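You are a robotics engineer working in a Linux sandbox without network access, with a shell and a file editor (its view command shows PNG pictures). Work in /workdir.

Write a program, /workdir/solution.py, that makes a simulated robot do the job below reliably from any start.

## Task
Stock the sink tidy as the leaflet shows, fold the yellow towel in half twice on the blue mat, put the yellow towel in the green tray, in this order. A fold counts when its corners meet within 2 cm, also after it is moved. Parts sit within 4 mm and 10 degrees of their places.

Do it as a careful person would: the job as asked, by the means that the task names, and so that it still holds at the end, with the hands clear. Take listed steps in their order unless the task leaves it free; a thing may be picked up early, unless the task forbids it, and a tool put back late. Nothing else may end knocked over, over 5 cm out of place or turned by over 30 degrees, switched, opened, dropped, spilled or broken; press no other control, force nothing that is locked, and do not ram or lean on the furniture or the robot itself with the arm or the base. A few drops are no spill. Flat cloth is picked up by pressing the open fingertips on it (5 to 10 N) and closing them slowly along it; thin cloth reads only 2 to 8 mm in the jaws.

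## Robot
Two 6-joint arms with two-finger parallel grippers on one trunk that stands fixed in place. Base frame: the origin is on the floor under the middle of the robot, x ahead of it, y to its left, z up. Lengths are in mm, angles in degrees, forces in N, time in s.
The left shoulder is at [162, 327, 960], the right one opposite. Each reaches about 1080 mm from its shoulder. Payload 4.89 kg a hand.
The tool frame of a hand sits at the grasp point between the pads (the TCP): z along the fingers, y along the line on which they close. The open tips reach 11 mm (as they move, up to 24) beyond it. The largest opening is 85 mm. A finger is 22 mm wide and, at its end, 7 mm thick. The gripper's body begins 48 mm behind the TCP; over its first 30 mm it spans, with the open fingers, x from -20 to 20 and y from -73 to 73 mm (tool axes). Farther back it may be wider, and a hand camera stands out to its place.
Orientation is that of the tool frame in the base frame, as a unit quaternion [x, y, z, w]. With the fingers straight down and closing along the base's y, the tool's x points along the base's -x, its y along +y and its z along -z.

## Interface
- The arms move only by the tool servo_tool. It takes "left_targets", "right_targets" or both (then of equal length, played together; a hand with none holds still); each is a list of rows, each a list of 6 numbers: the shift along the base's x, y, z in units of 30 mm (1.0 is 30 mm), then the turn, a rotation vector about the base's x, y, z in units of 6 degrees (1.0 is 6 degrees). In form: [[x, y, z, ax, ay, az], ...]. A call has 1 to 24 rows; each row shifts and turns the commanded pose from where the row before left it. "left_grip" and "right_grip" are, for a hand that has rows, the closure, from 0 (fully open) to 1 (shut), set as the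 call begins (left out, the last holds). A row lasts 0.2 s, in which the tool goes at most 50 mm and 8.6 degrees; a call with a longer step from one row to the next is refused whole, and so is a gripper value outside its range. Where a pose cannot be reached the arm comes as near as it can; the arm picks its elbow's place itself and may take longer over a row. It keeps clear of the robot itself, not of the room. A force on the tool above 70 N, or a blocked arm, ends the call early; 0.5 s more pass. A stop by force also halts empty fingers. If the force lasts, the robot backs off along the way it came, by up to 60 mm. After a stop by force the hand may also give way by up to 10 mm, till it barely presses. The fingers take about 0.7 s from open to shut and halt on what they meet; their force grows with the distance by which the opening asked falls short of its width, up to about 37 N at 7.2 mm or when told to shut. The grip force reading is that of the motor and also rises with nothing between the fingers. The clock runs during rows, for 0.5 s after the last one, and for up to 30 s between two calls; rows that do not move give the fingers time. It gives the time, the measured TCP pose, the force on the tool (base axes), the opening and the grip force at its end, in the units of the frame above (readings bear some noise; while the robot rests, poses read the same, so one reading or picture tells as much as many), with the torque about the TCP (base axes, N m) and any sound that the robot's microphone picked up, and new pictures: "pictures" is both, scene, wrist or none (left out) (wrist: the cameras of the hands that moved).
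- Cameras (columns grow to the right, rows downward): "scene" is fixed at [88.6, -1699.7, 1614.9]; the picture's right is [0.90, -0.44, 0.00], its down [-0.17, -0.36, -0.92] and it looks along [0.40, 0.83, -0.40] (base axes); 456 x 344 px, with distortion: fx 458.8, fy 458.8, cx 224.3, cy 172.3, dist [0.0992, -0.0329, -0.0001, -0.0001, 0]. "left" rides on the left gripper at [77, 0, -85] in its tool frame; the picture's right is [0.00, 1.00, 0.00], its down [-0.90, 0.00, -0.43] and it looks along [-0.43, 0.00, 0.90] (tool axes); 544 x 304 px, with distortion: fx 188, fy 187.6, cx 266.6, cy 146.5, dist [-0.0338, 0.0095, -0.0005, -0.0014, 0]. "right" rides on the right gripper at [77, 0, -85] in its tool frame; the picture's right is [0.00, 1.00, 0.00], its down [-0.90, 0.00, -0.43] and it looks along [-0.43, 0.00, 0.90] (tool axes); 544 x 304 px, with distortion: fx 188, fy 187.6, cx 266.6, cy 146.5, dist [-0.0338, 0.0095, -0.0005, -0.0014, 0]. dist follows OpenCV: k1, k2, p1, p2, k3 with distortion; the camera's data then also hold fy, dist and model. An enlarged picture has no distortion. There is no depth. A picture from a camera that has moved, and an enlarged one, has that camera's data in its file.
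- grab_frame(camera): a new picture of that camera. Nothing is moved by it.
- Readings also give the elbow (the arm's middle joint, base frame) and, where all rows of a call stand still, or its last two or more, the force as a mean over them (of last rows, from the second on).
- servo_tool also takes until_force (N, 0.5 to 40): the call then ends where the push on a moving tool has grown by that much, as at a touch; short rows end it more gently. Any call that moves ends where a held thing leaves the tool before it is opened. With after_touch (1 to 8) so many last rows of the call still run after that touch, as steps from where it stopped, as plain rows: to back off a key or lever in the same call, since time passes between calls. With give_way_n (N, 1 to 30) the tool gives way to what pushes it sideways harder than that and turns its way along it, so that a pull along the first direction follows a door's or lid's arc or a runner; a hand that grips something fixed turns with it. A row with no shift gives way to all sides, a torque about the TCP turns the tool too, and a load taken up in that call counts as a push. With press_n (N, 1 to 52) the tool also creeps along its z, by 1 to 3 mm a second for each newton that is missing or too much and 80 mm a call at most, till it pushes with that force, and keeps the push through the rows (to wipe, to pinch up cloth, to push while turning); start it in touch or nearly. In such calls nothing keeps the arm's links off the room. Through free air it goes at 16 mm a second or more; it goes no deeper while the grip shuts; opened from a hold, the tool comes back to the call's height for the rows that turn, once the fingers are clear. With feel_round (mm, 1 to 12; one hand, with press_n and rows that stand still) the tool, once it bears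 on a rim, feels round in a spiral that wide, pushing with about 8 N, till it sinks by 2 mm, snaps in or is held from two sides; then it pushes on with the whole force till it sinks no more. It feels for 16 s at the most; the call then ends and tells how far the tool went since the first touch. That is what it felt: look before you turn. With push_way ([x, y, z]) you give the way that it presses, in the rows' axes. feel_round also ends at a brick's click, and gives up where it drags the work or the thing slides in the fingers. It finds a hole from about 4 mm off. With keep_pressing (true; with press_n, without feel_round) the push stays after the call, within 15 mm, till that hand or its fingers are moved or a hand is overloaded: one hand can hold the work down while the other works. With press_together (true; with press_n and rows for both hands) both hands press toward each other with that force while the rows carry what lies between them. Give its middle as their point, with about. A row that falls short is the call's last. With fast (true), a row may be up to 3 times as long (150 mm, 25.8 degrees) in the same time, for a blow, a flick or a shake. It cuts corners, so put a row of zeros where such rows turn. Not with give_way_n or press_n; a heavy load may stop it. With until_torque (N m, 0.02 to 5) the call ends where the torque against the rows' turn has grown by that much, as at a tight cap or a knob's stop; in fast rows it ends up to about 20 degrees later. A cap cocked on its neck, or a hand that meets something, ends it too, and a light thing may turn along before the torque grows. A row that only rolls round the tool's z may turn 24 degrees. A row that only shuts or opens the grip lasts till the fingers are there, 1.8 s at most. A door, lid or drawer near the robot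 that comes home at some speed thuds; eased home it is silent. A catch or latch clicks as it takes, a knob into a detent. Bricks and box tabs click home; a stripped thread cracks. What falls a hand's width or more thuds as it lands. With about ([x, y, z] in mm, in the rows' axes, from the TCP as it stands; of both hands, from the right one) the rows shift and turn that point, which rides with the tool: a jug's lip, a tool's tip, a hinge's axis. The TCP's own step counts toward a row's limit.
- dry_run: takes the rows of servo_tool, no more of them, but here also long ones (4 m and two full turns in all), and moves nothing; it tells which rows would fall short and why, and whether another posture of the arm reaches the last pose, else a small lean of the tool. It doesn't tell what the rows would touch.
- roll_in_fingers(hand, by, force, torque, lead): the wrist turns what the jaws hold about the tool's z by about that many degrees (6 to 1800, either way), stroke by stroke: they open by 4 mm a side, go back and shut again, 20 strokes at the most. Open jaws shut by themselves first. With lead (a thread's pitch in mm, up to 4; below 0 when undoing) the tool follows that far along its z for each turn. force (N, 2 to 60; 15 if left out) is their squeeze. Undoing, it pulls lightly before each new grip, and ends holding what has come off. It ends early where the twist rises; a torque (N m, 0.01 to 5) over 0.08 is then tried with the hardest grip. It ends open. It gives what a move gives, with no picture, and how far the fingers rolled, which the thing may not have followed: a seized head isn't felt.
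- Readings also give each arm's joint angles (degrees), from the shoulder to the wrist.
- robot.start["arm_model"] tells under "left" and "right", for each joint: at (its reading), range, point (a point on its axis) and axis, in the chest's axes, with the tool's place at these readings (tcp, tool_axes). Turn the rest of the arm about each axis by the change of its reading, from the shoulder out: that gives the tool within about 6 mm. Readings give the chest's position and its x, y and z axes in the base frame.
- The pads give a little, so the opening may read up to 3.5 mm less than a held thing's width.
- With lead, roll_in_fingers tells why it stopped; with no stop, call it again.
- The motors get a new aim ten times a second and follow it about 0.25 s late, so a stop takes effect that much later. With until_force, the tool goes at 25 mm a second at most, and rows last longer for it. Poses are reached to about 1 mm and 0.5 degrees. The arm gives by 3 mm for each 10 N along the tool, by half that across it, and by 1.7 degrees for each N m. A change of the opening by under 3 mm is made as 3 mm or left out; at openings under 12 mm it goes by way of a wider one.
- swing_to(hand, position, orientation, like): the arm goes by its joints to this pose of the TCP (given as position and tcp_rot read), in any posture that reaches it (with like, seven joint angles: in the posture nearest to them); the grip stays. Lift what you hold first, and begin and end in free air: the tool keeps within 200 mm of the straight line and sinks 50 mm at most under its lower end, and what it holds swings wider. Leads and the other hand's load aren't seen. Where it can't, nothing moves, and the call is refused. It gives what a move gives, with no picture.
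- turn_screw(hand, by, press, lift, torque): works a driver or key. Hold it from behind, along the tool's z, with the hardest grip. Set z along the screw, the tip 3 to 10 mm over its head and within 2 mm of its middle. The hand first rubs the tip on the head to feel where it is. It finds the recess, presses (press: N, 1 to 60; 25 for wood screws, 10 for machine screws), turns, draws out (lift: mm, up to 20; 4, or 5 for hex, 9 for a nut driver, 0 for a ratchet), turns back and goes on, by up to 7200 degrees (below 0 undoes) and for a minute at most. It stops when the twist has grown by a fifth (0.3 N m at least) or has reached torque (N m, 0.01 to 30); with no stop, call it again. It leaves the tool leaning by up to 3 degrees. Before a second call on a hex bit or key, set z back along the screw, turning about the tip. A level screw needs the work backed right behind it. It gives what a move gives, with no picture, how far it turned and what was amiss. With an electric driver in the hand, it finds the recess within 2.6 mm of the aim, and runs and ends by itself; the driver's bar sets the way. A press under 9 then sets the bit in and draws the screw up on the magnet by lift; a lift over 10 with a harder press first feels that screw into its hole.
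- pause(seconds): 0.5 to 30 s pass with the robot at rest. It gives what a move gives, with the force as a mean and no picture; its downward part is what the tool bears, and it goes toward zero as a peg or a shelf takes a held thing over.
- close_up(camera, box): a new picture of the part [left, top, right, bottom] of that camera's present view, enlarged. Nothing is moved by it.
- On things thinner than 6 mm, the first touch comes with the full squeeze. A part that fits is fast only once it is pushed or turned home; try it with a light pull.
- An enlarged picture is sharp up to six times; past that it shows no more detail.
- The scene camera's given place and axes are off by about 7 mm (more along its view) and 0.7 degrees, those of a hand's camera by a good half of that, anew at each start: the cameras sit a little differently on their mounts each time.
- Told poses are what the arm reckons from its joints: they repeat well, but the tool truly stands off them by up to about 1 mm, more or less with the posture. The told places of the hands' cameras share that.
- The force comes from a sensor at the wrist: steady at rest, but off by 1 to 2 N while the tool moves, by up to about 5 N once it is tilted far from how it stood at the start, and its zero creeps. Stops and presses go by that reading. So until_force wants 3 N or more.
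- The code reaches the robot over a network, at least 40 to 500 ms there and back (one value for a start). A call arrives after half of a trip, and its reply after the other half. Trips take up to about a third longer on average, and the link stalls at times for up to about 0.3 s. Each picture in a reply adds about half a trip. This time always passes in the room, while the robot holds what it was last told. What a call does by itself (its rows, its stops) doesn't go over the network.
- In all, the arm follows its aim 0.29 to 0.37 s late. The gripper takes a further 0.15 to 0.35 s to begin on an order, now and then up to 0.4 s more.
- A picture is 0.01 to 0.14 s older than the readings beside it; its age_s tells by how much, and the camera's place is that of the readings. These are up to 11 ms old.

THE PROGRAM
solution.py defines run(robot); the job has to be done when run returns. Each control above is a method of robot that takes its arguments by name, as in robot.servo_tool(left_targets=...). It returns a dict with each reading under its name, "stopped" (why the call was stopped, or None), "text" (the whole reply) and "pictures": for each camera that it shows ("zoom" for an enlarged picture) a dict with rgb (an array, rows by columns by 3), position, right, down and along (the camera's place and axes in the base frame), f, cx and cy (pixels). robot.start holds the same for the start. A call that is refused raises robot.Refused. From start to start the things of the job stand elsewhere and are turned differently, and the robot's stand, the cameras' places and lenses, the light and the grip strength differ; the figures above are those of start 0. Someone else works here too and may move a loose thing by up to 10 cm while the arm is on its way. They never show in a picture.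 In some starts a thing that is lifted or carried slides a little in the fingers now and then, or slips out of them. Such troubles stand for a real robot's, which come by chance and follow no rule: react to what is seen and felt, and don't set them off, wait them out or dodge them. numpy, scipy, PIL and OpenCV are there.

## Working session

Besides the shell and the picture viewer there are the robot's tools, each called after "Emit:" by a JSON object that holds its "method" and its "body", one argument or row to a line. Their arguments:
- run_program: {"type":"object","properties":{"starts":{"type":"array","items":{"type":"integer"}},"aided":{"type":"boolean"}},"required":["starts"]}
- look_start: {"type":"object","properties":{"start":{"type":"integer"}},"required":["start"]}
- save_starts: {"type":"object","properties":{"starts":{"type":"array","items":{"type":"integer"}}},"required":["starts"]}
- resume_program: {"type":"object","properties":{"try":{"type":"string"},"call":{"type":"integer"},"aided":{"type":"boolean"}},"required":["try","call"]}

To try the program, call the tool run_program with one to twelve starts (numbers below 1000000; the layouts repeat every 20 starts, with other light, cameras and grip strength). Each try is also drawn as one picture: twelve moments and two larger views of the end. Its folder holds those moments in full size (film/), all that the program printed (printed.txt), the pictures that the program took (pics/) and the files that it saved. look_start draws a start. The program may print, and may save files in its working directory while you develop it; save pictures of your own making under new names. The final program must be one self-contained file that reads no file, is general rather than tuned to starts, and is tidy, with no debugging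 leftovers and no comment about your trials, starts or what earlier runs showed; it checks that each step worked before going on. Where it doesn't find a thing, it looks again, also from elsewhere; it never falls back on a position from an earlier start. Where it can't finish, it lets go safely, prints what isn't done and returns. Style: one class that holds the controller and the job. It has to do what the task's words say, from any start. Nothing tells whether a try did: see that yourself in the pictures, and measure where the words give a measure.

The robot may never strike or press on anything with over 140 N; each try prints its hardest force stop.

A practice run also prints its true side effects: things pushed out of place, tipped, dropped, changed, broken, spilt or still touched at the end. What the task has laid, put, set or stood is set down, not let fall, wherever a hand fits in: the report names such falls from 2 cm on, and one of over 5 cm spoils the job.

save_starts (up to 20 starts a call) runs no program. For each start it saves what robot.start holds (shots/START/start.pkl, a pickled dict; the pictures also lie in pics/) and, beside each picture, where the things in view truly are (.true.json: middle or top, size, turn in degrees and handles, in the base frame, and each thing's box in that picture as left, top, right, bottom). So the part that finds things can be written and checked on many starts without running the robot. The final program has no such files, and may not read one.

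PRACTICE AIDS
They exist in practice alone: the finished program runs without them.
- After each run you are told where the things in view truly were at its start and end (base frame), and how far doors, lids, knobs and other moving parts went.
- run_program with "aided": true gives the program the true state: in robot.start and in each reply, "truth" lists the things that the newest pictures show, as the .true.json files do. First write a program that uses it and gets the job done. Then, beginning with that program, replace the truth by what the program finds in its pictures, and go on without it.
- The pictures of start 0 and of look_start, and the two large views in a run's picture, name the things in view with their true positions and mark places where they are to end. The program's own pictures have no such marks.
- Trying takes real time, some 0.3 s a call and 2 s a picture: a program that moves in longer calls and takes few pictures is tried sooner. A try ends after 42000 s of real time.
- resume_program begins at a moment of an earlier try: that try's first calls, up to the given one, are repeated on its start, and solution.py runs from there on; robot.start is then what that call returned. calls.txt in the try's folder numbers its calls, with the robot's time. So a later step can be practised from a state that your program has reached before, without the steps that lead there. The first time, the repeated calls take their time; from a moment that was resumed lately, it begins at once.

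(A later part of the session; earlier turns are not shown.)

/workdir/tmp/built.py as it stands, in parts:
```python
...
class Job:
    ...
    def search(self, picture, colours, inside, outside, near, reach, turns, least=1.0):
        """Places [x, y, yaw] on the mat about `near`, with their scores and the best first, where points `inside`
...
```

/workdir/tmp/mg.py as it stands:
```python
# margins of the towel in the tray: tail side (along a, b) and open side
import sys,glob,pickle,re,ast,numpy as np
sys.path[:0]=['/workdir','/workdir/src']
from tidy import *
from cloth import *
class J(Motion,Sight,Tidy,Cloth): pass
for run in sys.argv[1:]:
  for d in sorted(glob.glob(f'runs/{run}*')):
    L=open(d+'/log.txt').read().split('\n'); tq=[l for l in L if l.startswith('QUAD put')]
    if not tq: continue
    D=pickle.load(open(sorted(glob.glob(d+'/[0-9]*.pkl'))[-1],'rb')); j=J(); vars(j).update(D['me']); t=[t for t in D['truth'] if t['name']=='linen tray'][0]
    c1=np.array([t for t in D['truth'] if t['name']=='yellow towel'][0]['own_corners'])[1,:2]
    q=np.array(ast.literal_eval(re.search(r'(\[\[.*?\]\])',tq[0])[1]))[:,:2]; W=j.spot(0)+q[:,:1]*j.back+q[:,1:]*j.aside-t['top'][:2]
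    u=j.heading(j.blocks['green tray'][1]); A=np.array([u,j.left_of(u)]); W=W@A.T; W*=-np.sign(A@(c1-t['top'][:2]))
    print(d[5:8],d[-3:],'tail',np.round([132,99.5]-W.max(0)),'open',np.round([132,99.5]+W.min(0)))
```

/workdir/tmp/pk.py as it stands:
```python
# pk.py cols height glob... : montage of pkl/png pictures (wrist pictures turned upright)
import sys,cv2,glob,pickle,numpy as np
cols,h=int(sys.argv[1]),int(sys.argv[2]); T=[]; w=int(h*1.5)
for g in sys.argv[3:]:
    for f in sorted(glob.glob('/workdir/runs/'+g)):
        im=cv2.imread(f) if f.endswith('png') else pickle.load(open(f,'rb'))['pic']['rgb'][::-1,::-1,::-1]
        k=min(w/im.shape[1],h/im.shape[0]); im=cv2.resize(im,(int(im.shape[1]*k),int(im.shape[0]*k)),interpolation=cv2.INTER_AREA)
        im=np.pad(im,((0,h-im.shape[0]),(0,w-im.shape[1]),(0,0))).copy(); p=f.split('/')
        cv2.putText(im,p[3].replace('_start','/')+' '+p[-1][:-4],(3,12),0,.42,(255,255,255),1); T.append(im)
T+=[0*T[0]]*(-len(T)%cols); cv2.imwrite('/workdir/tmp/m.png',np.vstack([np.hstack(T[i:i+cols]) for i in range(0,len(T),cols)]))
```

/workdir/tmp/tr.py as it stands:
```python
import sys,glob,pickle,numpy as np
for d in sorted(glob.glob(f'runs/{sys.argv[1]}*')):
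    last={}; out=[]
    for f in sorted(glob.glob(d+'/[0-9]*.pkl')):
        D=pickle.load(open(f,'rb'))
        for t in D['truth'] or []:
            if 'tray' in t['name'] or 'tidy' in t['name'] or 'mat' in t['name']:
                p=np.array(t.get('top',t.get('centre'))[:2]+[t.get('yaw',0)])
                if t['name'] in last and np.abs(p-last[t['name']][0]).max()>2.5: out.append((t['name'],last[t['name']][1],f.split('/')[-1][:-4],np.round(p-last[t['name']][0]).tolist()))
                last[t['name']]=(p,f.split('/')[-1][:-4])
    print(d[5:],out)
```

Emit:
{"method": "run_program", "body": {
  "starts": [441,442,444,445,446,447,448,449,451,453,455,459],
  "aided": true
}}

```text
start 441: the program ran to its end; ended at 479 s after 235 calls; force stops 0; side effects: none; picture: runs/071_start441/film.png
truly, at the start (base frame, mm): white sink tidy middle [856.0, 110.0, 762.0], turned -91.0 degrees; small dish soap bottle middle [985.0, 199.0, 808.0], turned -91.0 degrees; wooden palm brush middle [907.0, 201.0, 775.0], turned 89.0 degrees; black sink stopper middle [833.0, 202.0, 760.0], turned 89.0 degrees; blue scouring block middle [771.0, 203.0, 765.0], turned -91.0 degrees; pink soap bar middle [716.0, 204.0, 764.0], turned -91.0 degrees; yellow towel middle [837.0, -178.0, 760.0], its own corners [[784.0, -105.0, 743.0], [948.0, -95.0, 742.0], [913.0, -183.0, 767.0], [741.0, -262.0, 741.0]], 25% lying open; linen tray top [805.0, -458.0, 744.0], turned -75.0 degrees; green tray middle [805.0, -458.0, 754.0], turned -75.0 degrees; small brown tray middle [856.0, 160.0, 746.0], turned -91.0 degrees
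truly, at the end (base frame, mm): white sink tidy middle [856.0, 110.0, 762.0], turned -91.0 degrees; small dish soap bottle middle [965.0, 107.0, 815.0], turned -91.0 degrees; wooden palm brush middle [902.0, 108.0, 782.0], turned 89.0 degrees; black sink stopper middle [844.0, 110.0, 767.0], turned 89.0 degrees; blue scouring block middle [791.0, 110.0, 772.0], turned -91.0 degrees; pink soap bar middle [740.0, 111.0, 771.0], turned -91.0 degrees; yellow towel middle [809.0, -467.0, 747.0], its own corners [[745.0, -552.0, 754.0], [732.0, -563.0, 745.0], [735.0, -566.0, 747.0], [745.0, -554.0, 760.0]], 27% lying open; blue mat top [860.0, -165.0, 740.0], turned -90.0 degrees; linen tray top [805.0, -458.0, 744.0], turned -75.0 degrees

start 442: the program ran to its end; ended at 427 s after 231 calls; force stops 0; side effects: none; picture: runs/071_start442/film.png
truly, at the start (base frame, mm): white sink tidy middle [844.0, 131.0, 762.0], turned -101.0 degrees; small dish soap bottle middle [987.0, 197.0, 808.0], turned -101.0 degrees; wooden palm brush middle [910.0, 212.0, 775.0], turned 79.0 degrees; black sink stopper middle [837.0, 226.0, 760.0], turned 79.0 degrees; blue scouring block middle [776.0, 237.0, 765.0], turned -101.0 degrees; pink soap bar middle [722.0, 248.0, 764.0], turned -101.0 degrees; yellow towel middle [837.0, -178.0, 760.0], its own corners [[784.0, -105.0, 743.0], [948.0, -95.0, 742.0], [913.0, -183.0, 767.0], [741.0, -262.0, 741.0]], 25% lying open; linen tray top [798.0, -419.0, 744.0], turned -96.0 degrees; green tray middle [798.0, -419.0, 754.0], turned -96.0 degrees; small brown tray middle [853.0, 180.0, 746.0], turned -101.0 degrees
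truly, at the end (base frame, mm): white sink tidy middle [844.0, 131.0, 762.0], turned -101.0 degrees; small dish soap bottle middle [951.0, 110.0, 815.0], turned -100.0 degrees; wooden palm brush middle [890.0, 122.0, 782.0], turned 79.0 degrees; black sink stopper middle [831.0, 133.0, 767.0], turned 79.0 degrees; blue scouring block middle [780.0, 143.0, 772.0], turned -101.0 degrees; pink soap bar middle [731.0, 153.0, 771.0], turned -101.0 degrees; yellow towel middle [801.0, -420.0, 748.0], its own corners [[699.0, -484.0, 754.0], [698.0, -484.0, 745.0], [700.0, -486.0, 746.0], [705.0, -489.0, 755.0]], 27% lying open; blue mat top [860.0, -165.0, 740.0], turned -90.0 degrees; linen tray top [798.0, -419.0, 744.0], turned -96.0 degrees
truly, parts that move: brown pizza box lid flap turns from 90 (shut) to 0 (open) degrees: 0 at the start, 0 to 0 on the way, 0 at the end; brown pizza box left lid wing turns from 90 (shut) to 0 (open) degrees: 0 at the start, 0 to 0 on the way, 0 at the end; brown pizza box lid turns from 90 (shut) to 0 (open) degrees: 0 at the start, 0 to 0 on the way, 0 at the end; brown pizza box right lid wing turns from 90 (shut) to 0 (open) degrees: 0 at the start, 0 to 0 on the way, 0 at the end

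start 444: the program ran to its end; ended at 355 s after 202 calls; force stops 0; side effects: none; picture: runs/071_start444/film.png
truly, at the start (base frame, mm): white sink tidy middle [815.0, 54.0, 762.0], turned -89.0 degrees; small dish soap bottle middle [940.0, 148.0, 808.0], turned -89.0 degrees; wooden palm brush middle [862.0, 147.0, 775.0], turned 91.0 degrees; black sink stopper middle [788.0, 146.0, 760.0], turned 91.0 degrees; blue scouring block middle [726.0, 145.0, 765.0], turned -89.0 degrees; pink soap bar middle [671.0, 144.0, 764.0], turned -89.0 degrees; yellow towel middle [837.0, -227.0, 760.0], its own corners [[784.0, -155.0, 743.0], [948.0, -144.0, 742.0], [913.0, -233.0, 767.0], [742.0, -311.0, 741.0]], 25% lying open; blue mat top [860.0, -215.0, 740.0], turned -90.0 degrees; linen tray top [854.0, -522.0, 744.0], turned -90.0 degrees; green tray middle [854.0, -522.0, 754.0], turned -90.0 degrees; steel spring middle [685.0, -795.0, 748.0], turned 90.0 degrees; new seal middle [760.0, -820.0, 754.0], turned 90.0 degrees
truly, at the end (base frame, mm): white sink tidy middle [815.0, 54.0, 762.0], turned -89.0 degrees; small dish soap bottle middle [924.0, 55.0, 815.0], turned -89.0 degrees; wooden palm brush middle [861.0, 54.0, 782.0], turned 91.0 degrees; black sink stopper middle [803.0, 53.0, 767.0], turned 91.0 degrees; blue scouring block middle [750.0, 53.0, 772.0], turned -89.0 degrees; pink soap bar middle [699.0, 52.0, 771.0], turned -90.0 degrees; yellow towel middle [858.0, -530.0, 748.0], its own corners [[761.0, -592.0, 752.0], [765.0, -606.0, 745.0], [758.0, -602.0, 747.0], [759.0, -598.0, 755.0]], 27% lying open; blue mat top [860.0, -215.0, 740.0], turned -90.0 degrees; linen tray top [854.0, -522.0, 744.0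], turned -90.0 degrees
truly, parts that move: brown pizza box left lid wing turns from 90 (shut) to 0 (open) degrees: 0 at the start, 0 to 0 on the way, 0 at the end; brown pizza box lid flap turns from 90 (shut) to 0 (open) degrees: 0 at the start, 0 to 0 on the way, 0 at the end; brown pizza box lid turns from 90 (shut) to 0 (open) degrees: 0 at the start, 0 to 0 on the way, 0 at the end; brown pizza box right lid wing turns from 90 (shut) to 0 (open) degrees: 0 at the start, 0 to 0 on the way, 0 at the end

start 445: the program ran to its end; ended at 433 s after 222 calls; force stops 0; side effects: none; picture: runs/071_start445/film.png
truly, at the start (base frame, mm): white sink tidy middle [838.0, 19.0, 762.0], turned -87.0 degrees; small dish soap bottle middle [960.0, 118.0, 808.0], turned -87.0 degrees; wooden palm brush middle [882.0, 114.0, 775.0], turned 93.0 degrees; black sink stopper middle [809.0, 110.0, 760.0], turned 93.0 degrees; blue scouring block middle [747.0, 107.0, 765.0], turned -87.0 degrees; pink soap bar middle [692.0, 104.0, 764.0], turned -87.0 degrees; yellow towel middle [837.0, -278.0, 760.0], its own corners [[784.0, -205.0, 743.0], [948.0, -195.0, 742.0], [913.0, -283.0, 767.0], [741.0, -362.0, 741.0]], 25% lying open; blue mat top [860.0, -265.0, 740.0], turned -90.0 degrees; linen tray top [819.0, -537.0, 744.0], turned -114.0 degrees; green tray middle [819.0, -537.0, 754.0], turned -114.0 degrees
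truly, at the end (base frame, mm): white sink tidy middle [839.0, 19.0, 762.0], turned -87.0 degrees; small dish soap bottle middle [948.0, 24.0, 815.0], turned -87.0 degrees; wooden palm brush middle [886.0, 22.0, 782.0], turned 93.0 degrees; black sink stopper middle [827.0, 18.0, 767.0], turned 93.0 degrees; blue scouring block middle [774.0, 15.0, 772.0], turned -87.0 degrees; pink soap bar middle [724.0, 14.0, 771.0], turned -87.0 degrees; yellow towel middle [821.0, -552.0, 747.0], its own corners [[703.0, -564.0, 754.0], [700.0, -565.0, 745.0], [701.0, -564.0, 747.0], [702.0, -570.0, 755.0]], 27% lying open; blue mat top [860.0, -265.0, 740.0], turned -90.0 degrees; linen tray top [819.0, -537.0, 744.0], turned -114.0 degrees
truly, parts that move: brown pizza box lid flap turns from 90 (shut) to 0 (open) degrees: 0 at the start, 0 to 0 on the way, 0 at the end; brown pizza box left lid wing turns from 90 (shut) to 0 (open) degrees: 0 at the start, 0 to 0 on the way, 0 at the end; brown pizza box lid turns from 90 (shut) to 0 (open) degrees: 0 at the start, 0 to 0 on the way, 0 at the end; brown pizza box right lid wing turns from 90 (shut) to 0 (open) degrees: 0 at the start, 0 to 0 on the way, 0 at the end

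start 446: the program ran to its end; ended at 339 s after 192 calls; force stops 0; side effects: none; picture: runs/071_start446/film.png
truly, at the start (base frame, mm): white sink tidy middle [424.0, 12.0, 762.0], turned 9.0 degrees; small dish soap bottle middle [313.0, 124.0, 808.0], turned 9.0 degrees; wooden palm brush middle [325.0, 46.0, 775.0], turned -171.0 degrees; black sink stopper middle [337.0, -27.0, 760.0], turned -171.0 degrees; blue scouring block middle [347.0, -88.0, 765.0], turned 9.0 degrees; pink soap bar middle [355.0, -142.0, 764.0], turned 9.0 degrees; yellow towel middle [728.0, -13.0, 760.0], its own corners [[655.0, -66.0, 743.0], [645.0, 98.0, 742.0], [733.0, 63.0, 767.0], [812.0, -109.0, 741.0]], 25% lying open; blue mat top [715.0, 10.0, 740.0], turned 0.0 degrees; linen tray top [966.0, -46.0, 744.0], turned -3.0 degrees; sink tidy leaflet middle [457.0, 330.0, 873.0], turned -5.0 degrees; pizza box leaflet middle [920.0, 369.0, 873.0], turned 0.0 degrees; small brown tray middle [375.0, 4.0, 746.0], turned 9.0 degrees
truly, at the end (base frame, mm): white sink tidy middle [424.0, 13.0, 762.0], turned 9.0 degrees; small dish soap bottle middle [406.0, 121.0, 815.0], turned 9.0 degrees; wooden palm brush middle [416.0, 58.0, 782.0], turned -172.0 degrees; black sink stopper middle [425.0, 1.0, 767.0], turned -171.0 degrees; blue scouring block middle [434.0, -51.0, 772.0], turned 9.0 degrees; pink soap bar middle [441.0, -102.0, 771.0], turned 9.0 degrees; yellow towel middle [971.0, -54.0, 754.0], its own corners [[1023.0, -150.0, 752.0], [1026.0, -156.0, 745.0], [1027.0, -156.0, 747.0], [1030.0, -152.0, 753.0]], 25% lying open; blue mat top [715.0, 10.0, 740.0], turned 0.0 degrees; linen tray top [966.0, -46.0, 744.0], turned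 -3.0 degrees; sink tidy leaflet middle [457.0, 330.0, 873.0], turned -5.0 degrees

start 447: the program ran to its end; ended at 390 s after 198 calls; force stops 0; side effects: none; picture: runs/071_start447/film.png
truly, at the start (base frame, mm): white sink tidy middle [795.0, 109.0, 762.0], turned -93.0 degrees; small dish soap bottle middle [927.0, 194.0, 808.0], turned -93.0 degrees; wooden palm brush middle [849.0, 198.0, 775.0], turned 87.0 degrees; black sink stopper middle [775.0, 202.0, 760.0], turned 87.0 degrees; blue scouring block middle [713.0, 206.0, 765.0], turned -93.0 degrees; pink soap bar middle [658.0, 208.0, 764.0], turned -93.0 degrees; yellow towel middle [837.0, -178.0, 760.0], its own corners [[784.0, -105.0, 743.0], [948.0, -95.0, 742.0], [913.0, -183.0, 767.0], [741.0, -262.0, 741.0]], 25% lying open; linen tray top [922.0, -435.0, 744.0], turned -69.0 degrees; green tray middle [922.0, -435.0, 754.0], turned -69.0 degrees
truly, at the end (base frame, mm): white sink tidy middle [795.0, 109.0, 762.0], turned -93.0 degrees; small dish soap bottle middle [905.0, 103.0, 815.0], turned -93.0 degrees; wooden palm brush middle [842.0, 107.0, 782.0], turned 87.0 degrees; black sink stopper middle [784.0, 109.0, 767.0], turned 82.0 degrees; blue scouring block middle [731.0, 113.0, 772.0], turned -93.0 degrees; pink soap bar middle [679.0, 116.0, 771.0], turned -93.0 degrees; yellow towel middle [921.0, -451.0, 748.0], its own corners [[852.0, -544.0, 753.0], [862.0, -557.0, 745.0], [857.0, -556.0, 749.0], [858.0, -549.0, 755.0]], 27% lying open; blue mat top [860.0, -165.0, 740.0], turned -90.0 degrees; linen tray top [922.0, -435.0, 744.0], turned -69.0 degrees
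Trying again: the brush is no longer where it was.

start 448: the program ran to its end; ended at 483 s after 294 calls; force stops 0; side effects: none; picture: runs/071_start448/film.png
truly, at the start (base frame, mm): white sink tidy middle [788.0, 99.0, 762.0], turned -90.0 degrees; small dish soap bottle middle [915.0, 190.0, 808.0], turned -90.0 degrees; wooden palm brush middle [837.0, 190.0, 775.0], turned 90.0 degrees; black sink stopper middle [763.0, 191.0, 760.0], turned 90.0 degrees; blue scouring block middle [701.0, 191.0, 765.0], turned -90.0 degrees; pink soap bar middle [646.0, 191.0, 764.0], turned -90.0 degrees; yellow towel middle [837.0, -178.0, 760.0], its own corners [[784.0, -105.0, 743.0], [948.0, -95.0, 742.0], [913.0, -183.0, 767.0], [741.0, -262.0, 741.0]], 25% lying open; linen tray top [801.0, -553.0, 744.0], turned -67.0 degrees; small brown tray middle [787.0, 149.0, 746.0], turned -90.0 degrees
truly, at the end (base frame, mm): white sink tidy middle [789.0, 99.0, 762.0], turned -90.0 degrees; small dish soap bottle middle [898.0, 99.0, 815.0], turned -91.0 degrees; wooden palm brush middle [834.0, 97.0, 782.0], turned 91.0 degrees; black sink stopper middle [774.0, 99.0, 767.0], turned 89.0 degrees; blue scouring block middle [724.0, 100.0, 772.0], turned -90.0 degrees; pink soap bar middle [674.0, 99.0, 771.0], turned -90.0 degrees; yellow towel middle [806.0, -572.0, 748.0], its own corners [[736.0, -668.0, 753.0], [737.0, -673.0, 745.0], [737.0, -672.0, 747.0], [742.0, -672.0, 755.0]], 27% lying open; blue mat top [860.0, -165.0, 740.0], turned -90.0 degrees; linen tray top [801.0, -553.0, 744.0], turned -67.0 degrees
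truly, parts that move: brown pizza box left lid wing turns from 90 (shut) to 0 (open) degrees: 0 at the start, 0 to 0 on the way, 0 at the end; brown pizza box lid flap turns from 90 (shut) to 0 (open) degrees: 0 at the start, 0 to 0 on the way, 0 at the end; brown pizza box lid turns from 90 (shut) to 0 (open) degrees: 0 at the start, 0 to 0 on the way, 0 at the end; brown pizza box right lid wing turns from 90 (shut) to 0 (open) degrees: 0 at the start, 0 to 0 on the way, 0 at the end
Trying again: the brush does not go into its socket.
Trying again: the brush is no longer where it was.
Not done: putting the towel into the green tray (the corners of the folded towel do not meet).

start 449: the program ran to its end; ended at 369 s after 213 calls; force stops 0; side effects: none; picture: runs/071_start449/film.png
truly, at the start (base frame, mm): white sink tidy middle [825.0, 176.0, 762.0], turned -85.0 degrees; small dish soap bottle middle [942.0, 280.0, 808.0], turned -85.0 degrees; wooden palm brush middle [865.0, 272.0, 775.0], turned 95.0 degrees; black sink stopper middle [791.0, 265.0, 760.0], turned 95.0 degrees; blue scouring block middle [729.0, 259.0, 765.0], turned -85.0 degrees; pink soap bar middle [674.0, 254.0, 764.0], turned -85.0 degrees; yellow towel middle [837.0, -128.0, 760.0], its own corners [[784.0, -55.0, 743.0], [948.0, -45.0, 742.0], [913.0, -133.0, 767.0], [741.0, -212.0, 741.0]], 25% lying open; linen tray top [814.0, -485.0, 744.0], turned -88.0 degrees; green tray middle [814.0, -485.0, 754.0], turned -88.0 degrees; small brown tray middle [819.0, 226.0, 746.0], turned -85.0 degrees
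truly, at the end (base frame, mm): white sink tidy middle [825.0, 176.0, 762.0], turned -85.0 degrees; small dish soap bottle middle [934.0, 186.0, 815.0], turned -85.0 degrees; wooden palm brush middle [872.0, 180.0, 782.0], turned 96.0 degrees; black sink stopper middle [813.0, 176.0, 767.0], turned 96.0 degrees; blue scouring block middle [761.0, 171.0, 772.0], turned -85.0 degrees; pink soap bar middle [710.0, 165.0, 771.0], turned -85.0 degrees; yellow towel middle [815.0, -486.0, 748.0], its own corners [[734.0, -567.0, 753.0], [723.0, -568.0, 745.0], [725.0, -569.0, 746.0], [732.0, -571.0, 753.0]], 27% lying open; blue mat top [860.0, -115.0, 740.0], turned -90.0 degrees; linen tray top [814.0, -485.0, 744.0], turned -88.0 degrees
truly, parts that move: brown pizza box lid flap turns from 90 (shut) to 0 (open) degrees: 0 at the start, 0 to 0 on the way, 0 at the end; brown pizza box left lid wing turns from 90 (shut) to 0 (open) degrees: 0 at the start, 0 to 0 on the way, 0 at the end; brown pizza box lid turns from 90 (shut) to 0 (open) degrees: 0 at the start, 0 to 0 on the way, 0 at the end; brown pizza box right lid wing turns from 90 (shut) to 0 (open) degrees: 0 at the start, 0 to 0 on the way, 0 at the end

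start 451: the program ran to its end; ended at 385 s after 198 calls; force stops 0; side effects: none; picture: runs/071_start451/film.png
truly, at the start (base frame, mm): white sink tidy middle [829.0, 105.0, 762.0], turned -84.0 degrees; small dish soap bottle middle [946.0, 209.0, 808.0], turned -84.0 degrees; wooden palm brush middle [869.0, 201.0, 775.0], turned 96.0 degrees; black sink stopper middle [795.0, 194.0, 760.0], turned 96.0 degrees; blue scouring block middle [733.0, 188.0, 765.0], turned -84.0 degrees; pink soap bar middle [678.0, 182.0, 764.0], turned -84.0 degrees; yellow towel middle [837.0, -178.0, 760.0], its own corners [[784.0, -105.0, 743.0], [948.0, -95.0, 742.0], [913.0, -183.0, 767.0], [741.0, -262.0, 741.0]], 25% lying open; linen tray top [792.0, -416.0, 744.0], turned -105.0 degrees; green tray middle [792.0, -416.0, 754.0], turned -105.0 degrees; small brown tray middle [823.0, 154.0, 746.0], turned -84.0 degrees
truly, at the end (base frame, mm): white sink tidy middle [829.0, 105.0, 762.0], turned -84.0 degrees; small dish soap bottle middle [939.0, 117.0, 815.0], turned -85.0 degrees; wooden palm brush middle [875.0, 110.0, 782.0], turned 96.0 degrees; black sink stopper middle [817.0, 103.0, 767.0], turned 96.0 degrees; blue scouring block middle [764.0, 99.0, 772.0], turned -84.0 degrees; pink soap bar middle [715.0, 94.0, 771.0], turned -84.0 degrees; yellow towel middle [781.0, -428.0, 748.0], its own corners [[669.0, -468.0, 753.0], [670.0, -472.0, 745.0], [671.0, -477.0, 746.0], [671.0, -475.0, 754.0]], 27% lying open; blue mat top [860.0, -165.0, 740.0], turned -90.0 degrees; linen tray top [792.0, -416.0, 744.0], turned -105.0 degrees
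truly, parts that move: brown pizza box left lid wing turns from 90 (shut) to 0 (open) degrees: 0 at the start, 0 to 0 on the way, 0 at the end; brown pizza box lid flap turns from 90 (shut) to 0 (open) degrees: 0 at the start, 0 to 0 on the way, 0 at the end; brown pizza box lid turns from 90 (shut) to 0 (open) degrees: 0 at the start, 0 to 0 on the way, 0 at the end; brown pizza box right lid wing turns from 90 (shut) to 0 (open) degrees: 0 at the start, 0 to 0 on the way, 0 at the end
Trying again: the block is no longer where it was.

start 453: the program ran to its end; ended at 353 s after 202 calls; force stops 0; side effects: none; picture: runs/071_start453/film.png
truly, at the start (base frame, mm): white sink tidy middle [800.0, 115.0, 762.0], turned -92.0 degrees; small dish soap bottle middle [931.0, 202.0, 808.0], turned -92.0 degrees; wooden palm brush middle [853.0, 205.0, 775.0], turned 88.0 degrees; black sink stopper middle [779.0, 208.0, 760.0], turned 88.0 degrees; blue scouring block middle [717.0, 210.0, 765.0], turned -92.0 degrees; pink soap bar middle [662.0, 212.0, 764.0], turned -92.0 degrees; yellow towel middle [837.0, -178.0, 760.0], its own corners [[784.0, -105.0, 743.0], [948.0, -95.0, 742.0], [913.0, -183.0, 767.0], [741.0, -262.0, 741.0]], 25% lying open; linen tray top [801.0, -421.0, 744.0], turned -111.0 degrees; green tray middle [801.0, -421.0, 754.0], turned -111.0 degrees; small brown tray middle [801.0, 165.0, 746.0], turned -92.0 degrees
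truly, at the end (base frame, mm): white sink tidy middle [801.0, 115.0, 762.0], turned -92.0 degrees; small dish soap bottle middle [911.0, 111.0, 815.0], turned -92.0 degrees; wooden palm brush middle [847.0, 113.0, 782.0], turned 88.0 degrees; black sink stopper middle [786.0, 115.0, 767.0], turned 88.0 degrees; blue scouring block middle [736.0, 118.0, 772.0], turned -92.0 degrees; pink soap bar middle [685.0, 119.0, 771.0], turned -92.0 degrees; yellow towel middle [657.0, -184.0, 740.0], its own corners [[572.0, -262.0, 733.0], [579.0, -259.0, 720.0], [580.0, -258.0, 722.0], [577.0, -264.0, 736.0]], 25% lying open; blue mat top [860.0, -165.0, 740.0], turned -90.0 degrees; linen tray top [801.0, -421.0, 744.0], turned -111.0 degrees
truly, parts that move: brown pizza box left lid wing turns from 90 (shut) to 0 (open) degrees: 0 at the start, 0 to 0 on the way, 0 at the end; brown pizza box lid flap turns from 90 (shut) to 0 (open) degrees: 0 at the start, 0 to 0 on the way, 0 at the end; brown pizza box lid turns from 90 (shut) to 0 (open) degrees: 0 at the start, 0 to 0 on the way, 0 at the end; brown pizza box right lid wing turns from 90 (shut) to 0 (open) degrees: 0 at the start, 0 to 0 on the way, 0 at the end
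Not done: putting the towel into the green tray (the corners of the folded towel do not meet).

start 455: the program ran to its end; ended at 407 s after 219 calls; force stops 0; side effects: none; picture: runs/071_start455/film.png
truly, at the start (base frame, mm): white sink tidy middle [804.0, 208.0, 762.0], turned -97.0 degrees; small dish soap bottle middle [941.0, 284.0, 808.0], turned -97.0 degrees; wooden palm brush middle [864.0, 294.0, 775.0], turned 83.0 degrees; black sink stopper middle [790.0, 303.0, 760.0], turned 83.0 degrees; blue scouring block middle [729.0, 310.0, 765.0], turned -97.0 degrees; pink soap bar middle [674.0, 317.0, 764.0], turned -97.0 degrees; yellow towel middle [837.0, -77.0, 760.0], its own corners [[784.0, -5.0, 743.0], [948.0, 5.0, 742.0], [917.0, -87.0, 762.0], [742.0, -161.0, 741.0]], 25% lying open; linen tray top [882.0, -304.0, 744.0], turned -114.0 degrees; small brown tray middle [809.0, 258.0, 746.0], turned -97.0 degrees
truly, at the end (base frame, mm): white sink tidy middle [805.0, 208.0, 762.0], turned -97.0 degrees; small dish soap bottle middle [914.0, 194.0, 815.0], turned -97.0 degrees; wooden palm brush middle [851.0, 202.0, 782.0], turned 83.0 degrees; black sink stopper middle [793.0, 210.0, 767.0], turned 83.0 degrees; blue scouring block middle [740.0, 216.0, 772.0], turned -97.0 degrees; pink soap bar middle [690.0, 222.0, 771.0], turned -97.0 degrees; yellow towel middle [891.0, -330.0, 747.0], its own corners [[782.0, -342.0, 756.0], [769.0, -345.0, 745.0], [772.0, -343.0, 747.0], [788.0, -347.0, 760.0]], 27% lying open; blue mat top [860.0, -65.0, 740.0], turned -90.0 degrees; linen tray top [886.0, -320.0, 744.0], turned -112.0 degrees
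truly, parts that move: brown pizza box left lid wing turns from 90 (shut) to 0 (open) degrees: 0 at the start, 0 to 0 on the way, 0 at the end; brown pizza box lid flap turns from 90 (shut) to 0 (open) degrees: 0 at the start, 0 to 0 on the way, 0 at the end; brown pizza box lid turns from 90 (shut) to 0 (open) degrees: 0 at the start, 0 to 0 on the way, 0 at the end; brown pizza box left back ear turns from 90 (shut) to 0 (open) degrees: 0 at the start, 0 to 0 on the way, 0 at the end; brown pizza box back wall turns from 90 (shut) to 0 (open) degrees: -0 at the start, -0 to -0 on the way, -0 at the end; brown pizza box left side turns from 90 (shut) to 0 (open) degrees: 0 at the start, 0 to 0 on the way, 0 at the end; brown pizza box left front ear turns from 90 (shut) to 0 (open) degrees: 0 at the start, 0 to 0 on the way, 0 at the end; brown pizza box front wall turns from 90 (shut) to 0 (open) degrees: -0 at the start, -0 to -0 on the way, -0 at the end

start 459: the program ran to its end; ended at 343 s after 190 calls; force stops 0; side effects: none; picture: runs/071_start459/film.png
truly, at the start (base frame, mm): white sink tidy middle [811.0, 200.0, 762.0], turned -92.0 degrees; small dish soap bottle middle [941.0, 288.0, 808.0], turned -92.0 degrees; wooden palm brush middle [863.0, 290.0, 775.0], turned 88.0 degrees; black sink stopper middle [789.0, 293.0, 760.0], turned 88.0 degrees; blue scouring block middle [727.0, 295.0, 765.0], turned -92.0 degrees; pink soap bar middle [672.0, 297.0, 764.0], turned -92.0 degrees; yellow towel middle [837.0, -77.0, 760.0], its own corners [[784.0, -5.0, 743.0], [948.0, 6.0, 742.0], [913.0, -83.0, 767.0], [741.0, -161.0, 741.0]], 25% lying open; linen tray top [847.0, -406.0, 744.0], turned -83.0 degrees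; small brown tray middle [811.0, 250.0, 746.0], turned -92.0 degrees; green tray middle [847.0, -406.0, 754.0], turned -83.0 degrees
truly, at the end (base frame, mm): white sink tidy middle [811.0, 200.0, 762.0], turned -92.0 degrees; small dish soap bottle middle [919.0, 196.0, 815.0], turned -91.0 degrees; wooden palm brush middle [858.0, 198.0, 782.0], turned 89.0 degrees; black sink stopper middle [799.0, 201.0, 767.0], turned 88.0 degrees; blue scouring block middle [746.0, 202.0, 772.0], turned -92.0 degrees; pink soap bar middle [696.0, 204.0, 771.0], turned -92.0 degrees; yellow towel middle [845.0, -415.0, 748.0], its own corners [[756.0, -493.0, 753.0], [754.0, -495.0, 745.0], [753.0, -492.0, 746.0], [759.0, -500.0, 755.0]], 26% lying open; blue mat top [860.0, -65.0, 740.0], turned -90.0 degrees; linen tray top [847.0, -406.0, 744.0], turned -83.0 degrees
truly, parts that move: brown pizza box left lid wing turns from 90 (shut) to 0 (open) degrees: 0 at the start, 0 to 0 on the way, 0 at the end; brown pizza box lid flap turns from 90 (shut) to 0 (open) degrees: 0 at the start, 0 to 0 on the way, 0 at the end; brown pizza box lid turns from 90 (shut) to 0 (open) degrees: 0 at the start, 0 to 0 on the way, 0 at the end; brown pizza box right lid wing turns from 90 (shut) to 0 (open) degrees: 0 at the start, 0 to 0 on the way, 0 at the end
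```

```bash
cd /workdir; grep -H VARIANT runs/071*/log.txt | sed -E 's/.*start([0-9]+).*T /\1:/' | tr '\n' ' '; echo; python3 tmp/f2.py 071; python3 tmp/c2.py 071; python3 tmp/mg.py 071; grep -H -E "PEEK (landed|patted)" runs/071*/log.txt | sed -E 's/.*start([0-9]+).*PEEK/\1/' | python3 -c "
import sys,re,ast,numpy as np
for l in sys.stdin:
    C=np.array(ast.literal_eval(re.search(r'(\[\[.*?\]\])',l)[1])); print(l[:11],(C[[2,3,0]]-C[1]).tolist(),round(np.linalg.norm(C[:,None]-C,axis=2).max()))"
```

```text
441:0 442:0 444:0 445:0 446:1 447:1 448:1 449:0 451:1 453:1 455:0 459:1 
071 441    -7    -3    -5    -3    -0    -7   -20   -11     6   -12    -3     3    11    -3     0    16     7    22    17
071 442     3    -4     2    -4    -9    -8   -22   -20     5    -6     0    -7     9     5    -8     1     0    13     9
071 444   -12     0    -7     0    -4    -5   -24   -22     3    -8    -8    -1    11    -7    -2    -4    14    16    15
071 445     1    -2    12     1     1    -8   -27   -12     2    -4     5    -5    20     3    -1     2     2    11     6
071 446    -5    -3    -3    -4    -1    -2   -25   -23     1    -6     2    -5    11     5    -7     5     4    10     7
071 447   -11     2    -5    -0    -8    -8   -21   -18     5    -7   -11     2     9    -8    -1    -4    16    18    16
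071 448    -1    -2     1    -1   -10   -12   -20   -17     4    -6    -0    -5     9    -0    -7     1     5    11     7
071 449    -4    -2    -3    -3    -3     0   -26   -22     3    -6    -0    -6    10     4    -7    11     0    14    11
071 451    -4    -3    -3    -2    -1    -3   -24   -19     6    -7    -4    -6    10    -1    -7    -2     4    12     9
071 453     0    -7    -1    -4    -3    -5   -29   -26     3    -5     7   -12    10     8   -14   nan   nan   nan   nan
071 455    -5    -2    -2    -3    -2    -4   -24   -19     2    -4    -2    -7    10     3    -9    10     8    24    19
071 459    -4    -2    -1    -1    -0    -2   -24   -18     5    -5     2   -11    10     6   -11     2     2    13    10
          farA  farB   c2a   c2b   j0a   j3a    d0    d3  drgA  drgB   c0a   c0b     z   c3a   c3b   trA   trB   sp3   sp2
mean     -4.3  -2.5  -1.3  -1.9  -3.3  -5.4 -23.8 -18.9   3.8  -6.2  -0.9  -4.9  10.8   1.2  -6.1   3.6   5.6  15.0  11.5
sd        4.4   2.0   4.8   1.5   3.6   3.4   2.6   4.1   1.5   2.0   4.8   4.3   2.9   5.0   4.3   6.1   5.0   4.5   4.3
071 441     7   -40   -21    -3     3    16     4     0     0     2     0    16     7    18     2    -4    -2    15     5
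071 442     7   -38   -19    -2    -7     0     1    -3    -1     5     8     1     0     6    -3    -2     6     7    -5
071 444     7   -31   -11    -9    -0     5     1    -1    -0     1    14    -4    14    -5    -0     6    10    -6     8
071 445     8   -35   -19    -4    -7     3    -2     0     0     4    11     2     2     5    -7     6     7     4    -3
071 446     6   -34   -19    -3    -5     6     5     0    -1     2     5     5     4     3     0     2     4     5    -3
071 447     6   -30   -10   -11     2    -2    -0    -1     2    11    12    -4    16    -2    -3     9    12    -0     9
071 448     7   -34   -19    -2    -6     2    -2    -0     1     1    12     1     5     3    -4     4    10     5    -1
071 449     8   -39   -18    -5    -6    14    -1     1    -1     1     8    11     0     5    -2     3     6     9    -3
071 451     7   -30   -14    -6    -4    -1   -11    -1    -0     5    20    -2     4     0   -16     4    20     2    -3
071 455     6   -38   -20    -9    -2    16     7    -2     1     6     3    10     8    23     8    -3     2    18     7
071 459     7   -34   -14    -0   -11    -0    -1    -1     2     4    12     2     2    -6    -4     5    11     4    -6
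           ang    n1   dep  matA  matB   scA   scB   hgA   hgB   rlA   rlB   trA   trB  3scA  3scB  3rlA  3rlB  3trA  3trB
mean      6.9 -34.8 -16.7  -4.9  -4.0   5.3  -0.0  -0.8   0.2   3.9   9.4   3.6   5.6   4.7  -2.5   2.6   7.8   5.7   0.4
sd        0.5   3.4   3.6   3.4   4.0   6.5   4.5   1.1   1.0   2.7   5.3   6.1   5.0   8.5   5.6   4.0   5.4   6.3   5.2
071 441 tail [18. 23.] open [25.  9.]
071 442 tail [10. 16.] open [25. 12.]
071 444 tail [20. 26.] open [28. 12.]
071 445 tail [10. 26.] open [33.  9.]
071 446 tail [17. 18.] open [20.  8.]
071 447 tail [27. 30.] open [15.  4.]
071 448 tail [22. 36.] open [-18. -16.]
071 449 tail [13.  2.] open [20. 11.]
071 451 tail [29. 35.] open [16.  3.]
071 455 tail [ 6. 17.] open [29.  5.]
071 459 tail [23. 30.] open [23. 10.]
441 landed  [[-3, -4, 4], [-2, 5, 17], [-1, 5, 19]] 20
441 patted  [[-4, -3, 4], [-3, 0, 10], [-3, 3, 11]] 12
442 landed  [[2, -3, 1], [7, -7, 8], [2, -7, 9]] 13
444 landed  [[-6, -1, 2], [-7, -3, 11], [-8, -2, 11]] 14
445 landed  [[-2, -1, 1], [3, 0, 18], [6, -4, 20]] 21
445 patted  [[-2, -1, 1], [3, 0, 18], [6, -4, 20]] 21
446 landed  [[-2, -4, 2], [6, -6, 9], [3, -5, 11]] 12
447 landed  [[-6, -2, 2], [-8, -2, 7], [-11, 0, 8]] 14
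448 landed  [[-2, -2, 2], [1, -7, 8], [1, -5, 9]] 11
449 landed  [[-1, -3, 2], [5, -6, 8], [1, -6, 10]] 12
451 landed  [[-2, -3, 1], [0, -7, 9], [-3, -6, 9]] 11
453 landed  [[-1, -4, 2], [11, -12, 9], [9, -10, 10]] 19
455 landed  [[-4, -4, 2], [4, -8, 9], [-1, -7, 10]] 13
459 landed  [[-3, -2, 2], [8, -10, 9], [4, -10, 10]] 16
```

```bash
cd /workdir; for r in 453 448 455 441; do echo == $r; awk '/^TAIL/{f=1} f' runs/071_start$r/log.txt | grep -E "^(SHEET|QUAD|SHOT|PINCH|FAIL|HELD)" | cut -c1-190; done; python3 tmp/tr.py 071 | cut -c1-250
```

```text
== 453
SHEET find_quad [[-47, 148, -24], [7, -141, 3], [7, -145, 9], [-46, 136, -18]] 0.51 d12,d03 7 13 spread 300 t 257.9 call 152
QUAD jut_out [[145, 190, 1], [210, -103, 2], [-55, 146, 15], [9, -148, 5]]
SHOT scoop [[-38, 130, 41], [7, -141, 3], [7, -145, 9], [-39, 127, 41]] [('l', 0, [4, 1, -29]), ('l', 3, [6, -1, -26])] 2.8 [-30, 108, 24] t 271.7 call 158
PINCH (2, 50) {'r': ([133, 145, 0], [13, 2, -8], 8.0)} t 289.1 call 169
SHEET find_quad [[20, -155, 10], [11, -145, 0], [10, -149, 2], [22, -157, 9]] 0.26 d12,d03 5 3 spread 19 t 308.6 call 177
QUAD jut_out [[180, 33, 3], [216, -114, 5], [-27, -18, 4], [13, -162, 4]]
SHEET find_quad [[-21, -147, 10], [-29, -136, 0], [-30, -140, 1], [-19, -148, 9]] 0.26 d12,d03 4 2 spread 18 t 319.1 call 183
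QUAD jut_out [[141, 41, 3], [174, -105, 4], [-64, -6, 7], [-28, -152, 5]]
SHEET find_quad [[-43, -137, -11], [-39, -128, -24], [-41, -132, -24], [-42, -138, -10]] 0.24 d12,d03 4 2 spread 17 t 328.8 call 189
QUAD jut_out [[131, 37, 1], [151, -112, 5], [-45, 13, 10], [-30, -138, 8]]
SHOT miss [[22, -69, 20], [-19, -95, 33], [-16, -93, 31], [-1, -92, 32]] [('r', 1, [8, 0, -8]), ('r', 2, [10, 0, -4]), ('r', 3, [7, 10, 7])] 2.4 [-11, -102, 28] t 341.6 call 196
SHEET find_quad [[-49, -126, -8], [-42, -123, -21], [-41, -122, -19], [-44, -128, -5]] 0.25 d12,d03 2 6 spread 17 t 349.8 call 200
QUAD jut_out [[131, 38, 2], [150, -112, 4], [-41, 19, 9], [-29, -133, 17]]
== 448
SHEET find_quad [[-49, 146, -14], [9, -142, 4], [10, -143, 13], [-49, 134, -11]] 0.51 d12,d03 9 12 spread 296 t 385.5 call 244
QUAD jut_out [[147, 193, 1], [210, -100, 2], [-55, 147, 10], [8, -144, 4]]
SHOT scoop [[-41, 126, 37], [9, -142, 4], [10, -143, 13], [-43, 123, 36]] [('l', 0, [9, 1, -20]), ('l', 3, [12, 0, -17])] 2.3 [-28, 112, 25] t 399.2 call 250
PINCH (2, 50) {'r': ([135, 144, 0], [12, 2, -6], 6.1)} t 417.6 call 262
SHEET find_quad [[15, -152, 9], [14, -147, 0], [12, -149, 2], [15, -154, 8]] 0.26 d12,d03 3 2 spread 11 t 438.7 call 270
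QUAD jut_out [[183, 34, 2], [215, -111, 5], [-27, -11, 3], [11, -155, 2]]
SHEET find_quad [[-36, -143, 8], [-34, -137, -1], [-36, -139, 0], [-35, -144, 7]] 0.27 d12,d03 3 2 spread 11 t 449.0 call 276
QUAD jut_out [[162, 12, 3], [167, -136, 4], [-52, 3, 5], [-39, -144, 5]]
SHOT scoop [[-4, -133, 42], [-6, -125, 39], [-5, -128, 39], [-3, -135, 40]] [('r', 0, [-21, 2, -20]), ('r', 1, [-13, -1, -19]), ('r', 2, [-16, -1, -19]), ('r', 3, [-24, 0, -19])] 4.0 [8, -11
HELD [('r', 0, [-20, 2, -21]), ('r', 1, [-14, -1, -19]), ('r', 2, [-17, 0, -18]), ('r', 3, [-25, 1, -17])] t 468.4 call 286
HELD [('r', 0, [-21, 1, -20]), ('r', 1, [-14, -2, -19]), ('r', 2, [-17, -1, -18]), ('r', 3, [-25, 0, -18])] t 472.9 call 288
SHEET find_quad [[115, -495, 12], [116, -500, 4], [116, -499, 6], [121, -499, 14]] 0.27 d12,d03 2 7 spread 11 t 479.3 call 292
QUAD put_in_tray [[260, -287, 3], [315, -429, 2], [57, -364, 3], [88, -545, 29]]
== 455
SHEET find_quad [[-43, 150, -9], [3, -142, 3], [1, -145, 13], [-42, 138, -5]] 0.51 d12,d03 11 13 spread 299 t 252.2 call 143
QUAD jut_out [[156, 183, 1], [202, -113, 2], [-48, 150, 8], [-2, -145, 5]]
SHOT scoop [[-28, 132, 39], [3, -142, 3], [1, -145, 13], [-29, 127, 37]] [('l', 0, [1, 0, -24]), ('l', 3, [3, -1, -19])] 2.8 [-23, 113, 25] t 267.4 call 149
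PINCH (2, 50) {'r': ([141, 135, 0], [9, 1, -6], 6.8)} t 289.8 call 163
SHEET find_quad [[5, -153, 10], [6, -146, 0], [2, -150, 2], [10, -154, 9]] 0.26 d12,d03 6 5 spread 13 t 310.1 call 172
QUAD jut_out [[183, 25, 4], [207, -124, 5], [-26, -9, 4], [2, -155, 4]]
SHEET find_quad [[-36, -141, 5], [-32, -135, -4], [-36, -139, -4], [-31, -143, 6]] 0.26 d12,d03 6 5 spread 13 t 321.4 call 179
QUAD jut_out [[143, 36, 3], [166, -112, 4], [-50, 8, 6], [-35, -144, 4]]
SHOT miss [[45, -85, 16], [-6, -110, 36], [-2, -107, 34], [15, -101, 22]] [('r', 1, [2, 1, -13]), ('r', 2, [1, 0, -8]), ('r', 3, [-1, -2, 13])] 2.8 [4, -105, 29] t 341.2 call 188
SHEET find_quad [[-34, -134, 14], [-31, -131, -1], [-30, -128, 1], [-26, -134, 12]] 0.26 d12,d03 4 8 spread 16 t 353.7 call 193
QUAD jut_out [[146, 40, 2], [169, -109, 4], [-52, 11, 7], [-37, -138, 4]]
SHEET find_quad [[-47, -129, 2], [-38, -126, -13], [-37, -124, -10], [-40, -130, 4]] 0.25 d12,d03 4 7 spread 18 t 363.4 call 199
QUAD jut_out [[142, 35, 2], [157, -114, 5], [-48, 18, 8], [-40, -133, 7]]
SHOT scoop [[-14, -99, 38], [-20, -104, 40], [-20, -101, 40], [-3, -98, 29]] [('r', 0, [-2, -1, -13]), ('r', 1, [2, 1, -20]), ('r', 2, [-1, 1, -19]), ('r', 3, [0, -1, 1])] 4.0 [-4, -99, 29] 
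HELD [('r', 0, [-2, -1, -12]), ('r', 1, [2, 1, -19]), ('r', 2, [-1, 0, -19]), ('r', 3, [0, -2, 2])] t 388.4 call 210
HELD [('r', 0, [-3, -2, -13]), ('r', 1, [2, 2, -18]), ('r', 2, [-1, 0, -18]), ('r', 3, [0, -1, 2])] t 392.9 call 212
SHEET find_quad [[162, -305, 15], [149, -308, 4], [152, -306, 6], [168, -310, 19]] 0.27 d12,d03 4 9 spread 24 t 403.6 call 217
QUAD put_in_tray [[406, -273, 6], [338, -413, 7], [215, -174, 4], [142, -318, 9]]
== 441
SHEET find_quad [[-37, 153, -3], [-2, -140, 2], [-7, -144, 7], [-39, 137, -1]] 0.52 d12,d03 8 16 spread 299 t 282.1 call 148
QUAD jut_out [[162, 177, 2], [197, -118, 1], [-43, 150, 7], [-9, -144, 2]]
SHOT scoop [[-23, 129, 37], [-2, -140, 2], [-6, -144, 7], [-29, 121, 32]] [('l', 0, [0, 0, -20]), ('l', 3, [7, -1, -11])] 2.8 [-21, 114, 25] t 297.1 call 154
PINCH (2, 50) {'r': ([148, 133, 0], [7, 1, -7], 6.8)} t 317.0 call 165
SHEET find_quad [[2, -148, 11], [5, -151, 0], [1, -154, 4], [2, -151, 10]] 0.27 d12,d03 6 3 spread 12 t 357.0 call 179
QUAD jut_out [[176, 31, 6], [203, -118, 7], [-32, -6, 3], [-2, -155, 5]]
SHEET find_quad [[-38, -132, 7], [-34, -135, -2], [-39, -139, -1], [-38, -135, 7]] 0.27 d12,d03 6 3 spread 11 t 368.5 call 185
QUAD jut_out [[164, 16, 4], [163, -137, 7], [-47, 15, 6], [-42, -137, 5]]
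SHOT miss [[12, -122, 53], [-6, -126, 37], [-6, -130, 38], [11, -118, 25]] [('r', 0, [-20, 23, -10]), ('r', 1, [-22, -1, -15]), ('r', 2, [-26, 0, -16]), ('r', 3, [-16, 1, 7])] 3.2 [3, -102, 
SHEET find_quad [[-22, -131, 19], [-26, -136, 0], [-27, -140, 2], [-16, -131, 14]] 0.27 d12,d03 5 8 spread 20 t 398.1 call 196
QUAD jut_out [[167, 24, 2], [175, -128, 6], [-42, 9, 3], [-29, -143, 4]]
SHEET find_quad [[-22, -131, 19], [-27, -136, 0], [-28, -139, 2], [-17, -132, 14]] 0.27 d12,d03 4 7 spread 20 t 409.0 call 202
QUAD jut_out [[168, 23, 2], [174, -129, 4], [-41, 10, 4], [-28, -142, 3]]
SHEET find_quad [[-30, -129, 18], [-33, -135, -2], [-35, -138, 0], [-25, -130, 14]] 0.26 d12,d03 4 6 spread 21 t 420.1 call 208
QUAD jut_out [[165, 18, 2], [168, -134, 3], [-44, 11, 3], [-35, -142, 3]]
SHEET find_quad [[-43, -130, 10], [-40, -133, -10], [-43, -137, -7], [-39, -129, 8]] 0.26 d12,d03 6 5 spread 20 t 431.4 call 214
QUAD jut_out [[159, 12, 4], [159, -140, 4], [-48, 12, 5], [-44, -140, 4]]
SHOT scoop [[-3, -121, 34], [-16, -127, 40], [-15, -131, 41], [1, -121, 30]] [('r', 0, [-14, 2, -7]), ('r', 1, [-19, -2, -21]), ('r', 2, [-23, -1, -21]), ('r', 3, [-15, 1, -1])] 4.0 [-1, -10
HELD [('r', 0, [-14, 2, -7]), ('r', 1, [-19, -2, -21]), ('r', 2, [-23, -1, -20]), ('r', 3, [-14, 1, -1])] t 455.3 call 224
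HELD [('r', 0, [-14, 2, -7]), ('r', 1, [-19, -2, -21]), ('r', 2, [-24, -1, -21]), ('r', 3, [-14, 1, -1])] t 460.1 call 226
SHEET find_quad [[126, -391, 13], [113, -402, 4], [116, -405, 6], [126, -393, 19]] 0.27 d12,d03 5 6 spread 22 t 469.5 call 230
QUAD put_in_tray [[270, -193, 4], [316, -340, 3], [64, -259, 5], [114, -410, 4]]
071_start441 []
071_start442 []
071_start444 []
071_start445 []
071_start446 []
071_start447 []
071_start448 []
071_start449 []
071_start451 []
071_start453 []
071_start455 [('linen tray', '041_fold_twicer', '043_calibrater', [4.0, -16.0, 2.0]), ('green tray', '037_sight_taill', '043_calibrater', [4.0, -16.0, 2.0])]
071_start459 []
```

```bash
cd /workdir; python3 tmp/pk.py 4 300 '071_start4*/*miss.png' '071_start455/05*scoop.png' '071_start441/05*scoop.png' '071_start448/*scoop.png' '071_start444/04*scoop.png' '071_start449/04*scoop.png' '071_start44[15]/*landed.png' '071_start445/*patted.png'; for r in 441 453 455 448 444 449; do grep -E "^  mv scoop" runs/071_start$r/log.txt | sed -n 3,4p | cut -c1-150; done
```

```text
  mv scoop 380.7 {'r': [625, -275, 721, -84, 52, 6]} [('r', [-22, 280])] ap 455 err [0.5] gap [0.0, 72.0] 
  mv scoop 383.4 {'r': [624, -264, 770, -84, 52, 6]} [('r', [-22, 275])] ap 454 err [0.6] gap [0.0, 72.0] 
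  mv scoop 337.1 {'r': [623, -251, 721, -75, 50, 13]} [('r', [-22, 307])] ap 456 err [0.5] gap [27.6, 72.0] 
  mv scoop 339.5 {'r': [610, -237, 770, -75, 50, 13]} [('r', [-22, 301])] ap 454 err [0.4] gap [27.6, 72.0] 
  mv scoop 335.9 {'r': [622, -155, 721, 105, 50, 14]} [('r', [-22, 243])] ap 420 err [1.5] gap [27.6, 72.4] 
  mv scoop 338.5 {'r': [624, -141, 770, 105, 50, 14]} [('r', [-22, 243])] ap 418 err [0.5] gap [27.6, 72.4] 
  mv scoop 457.8 {'r': [625, -294, 721, -82, 51, 8]} [('r', [-22, 299])] ap 460 err [1.3] gap [27.5, 72.0] 
  mv scoop 460.3 {'r': [628, -282, 770, -82, 51, 8]} [('r', [-22, 293])] ap 458 err [0.7] gap [27.5, 72.0] 
  mv scoop 328.0 {'r': [626, -339, 721, -85, 52, 5]} [('r', [-22, 305])] ap 464 err [0.9] gap [27.6, 72.4] 
  mv scoop 330.5 {'r': [622, -328, 770, -85, 52, 5]} [('r', [-23, 300])] ap 463 err [1.0] gap [27.6, 72.4] 
  mv scoop 341.0 {'r': [624, -235, 721, -84, 52, 6]} [('r', [-22, 260])] ap 439 err [1.3] gap [27.6, 72.0] 
  mv scoop 343.5 {'r': [621, -223, 770, -84, 52, 6]} [('r', [-23, 254])] ap 438 err [0.9] gap [27.6, 72.0] 
```

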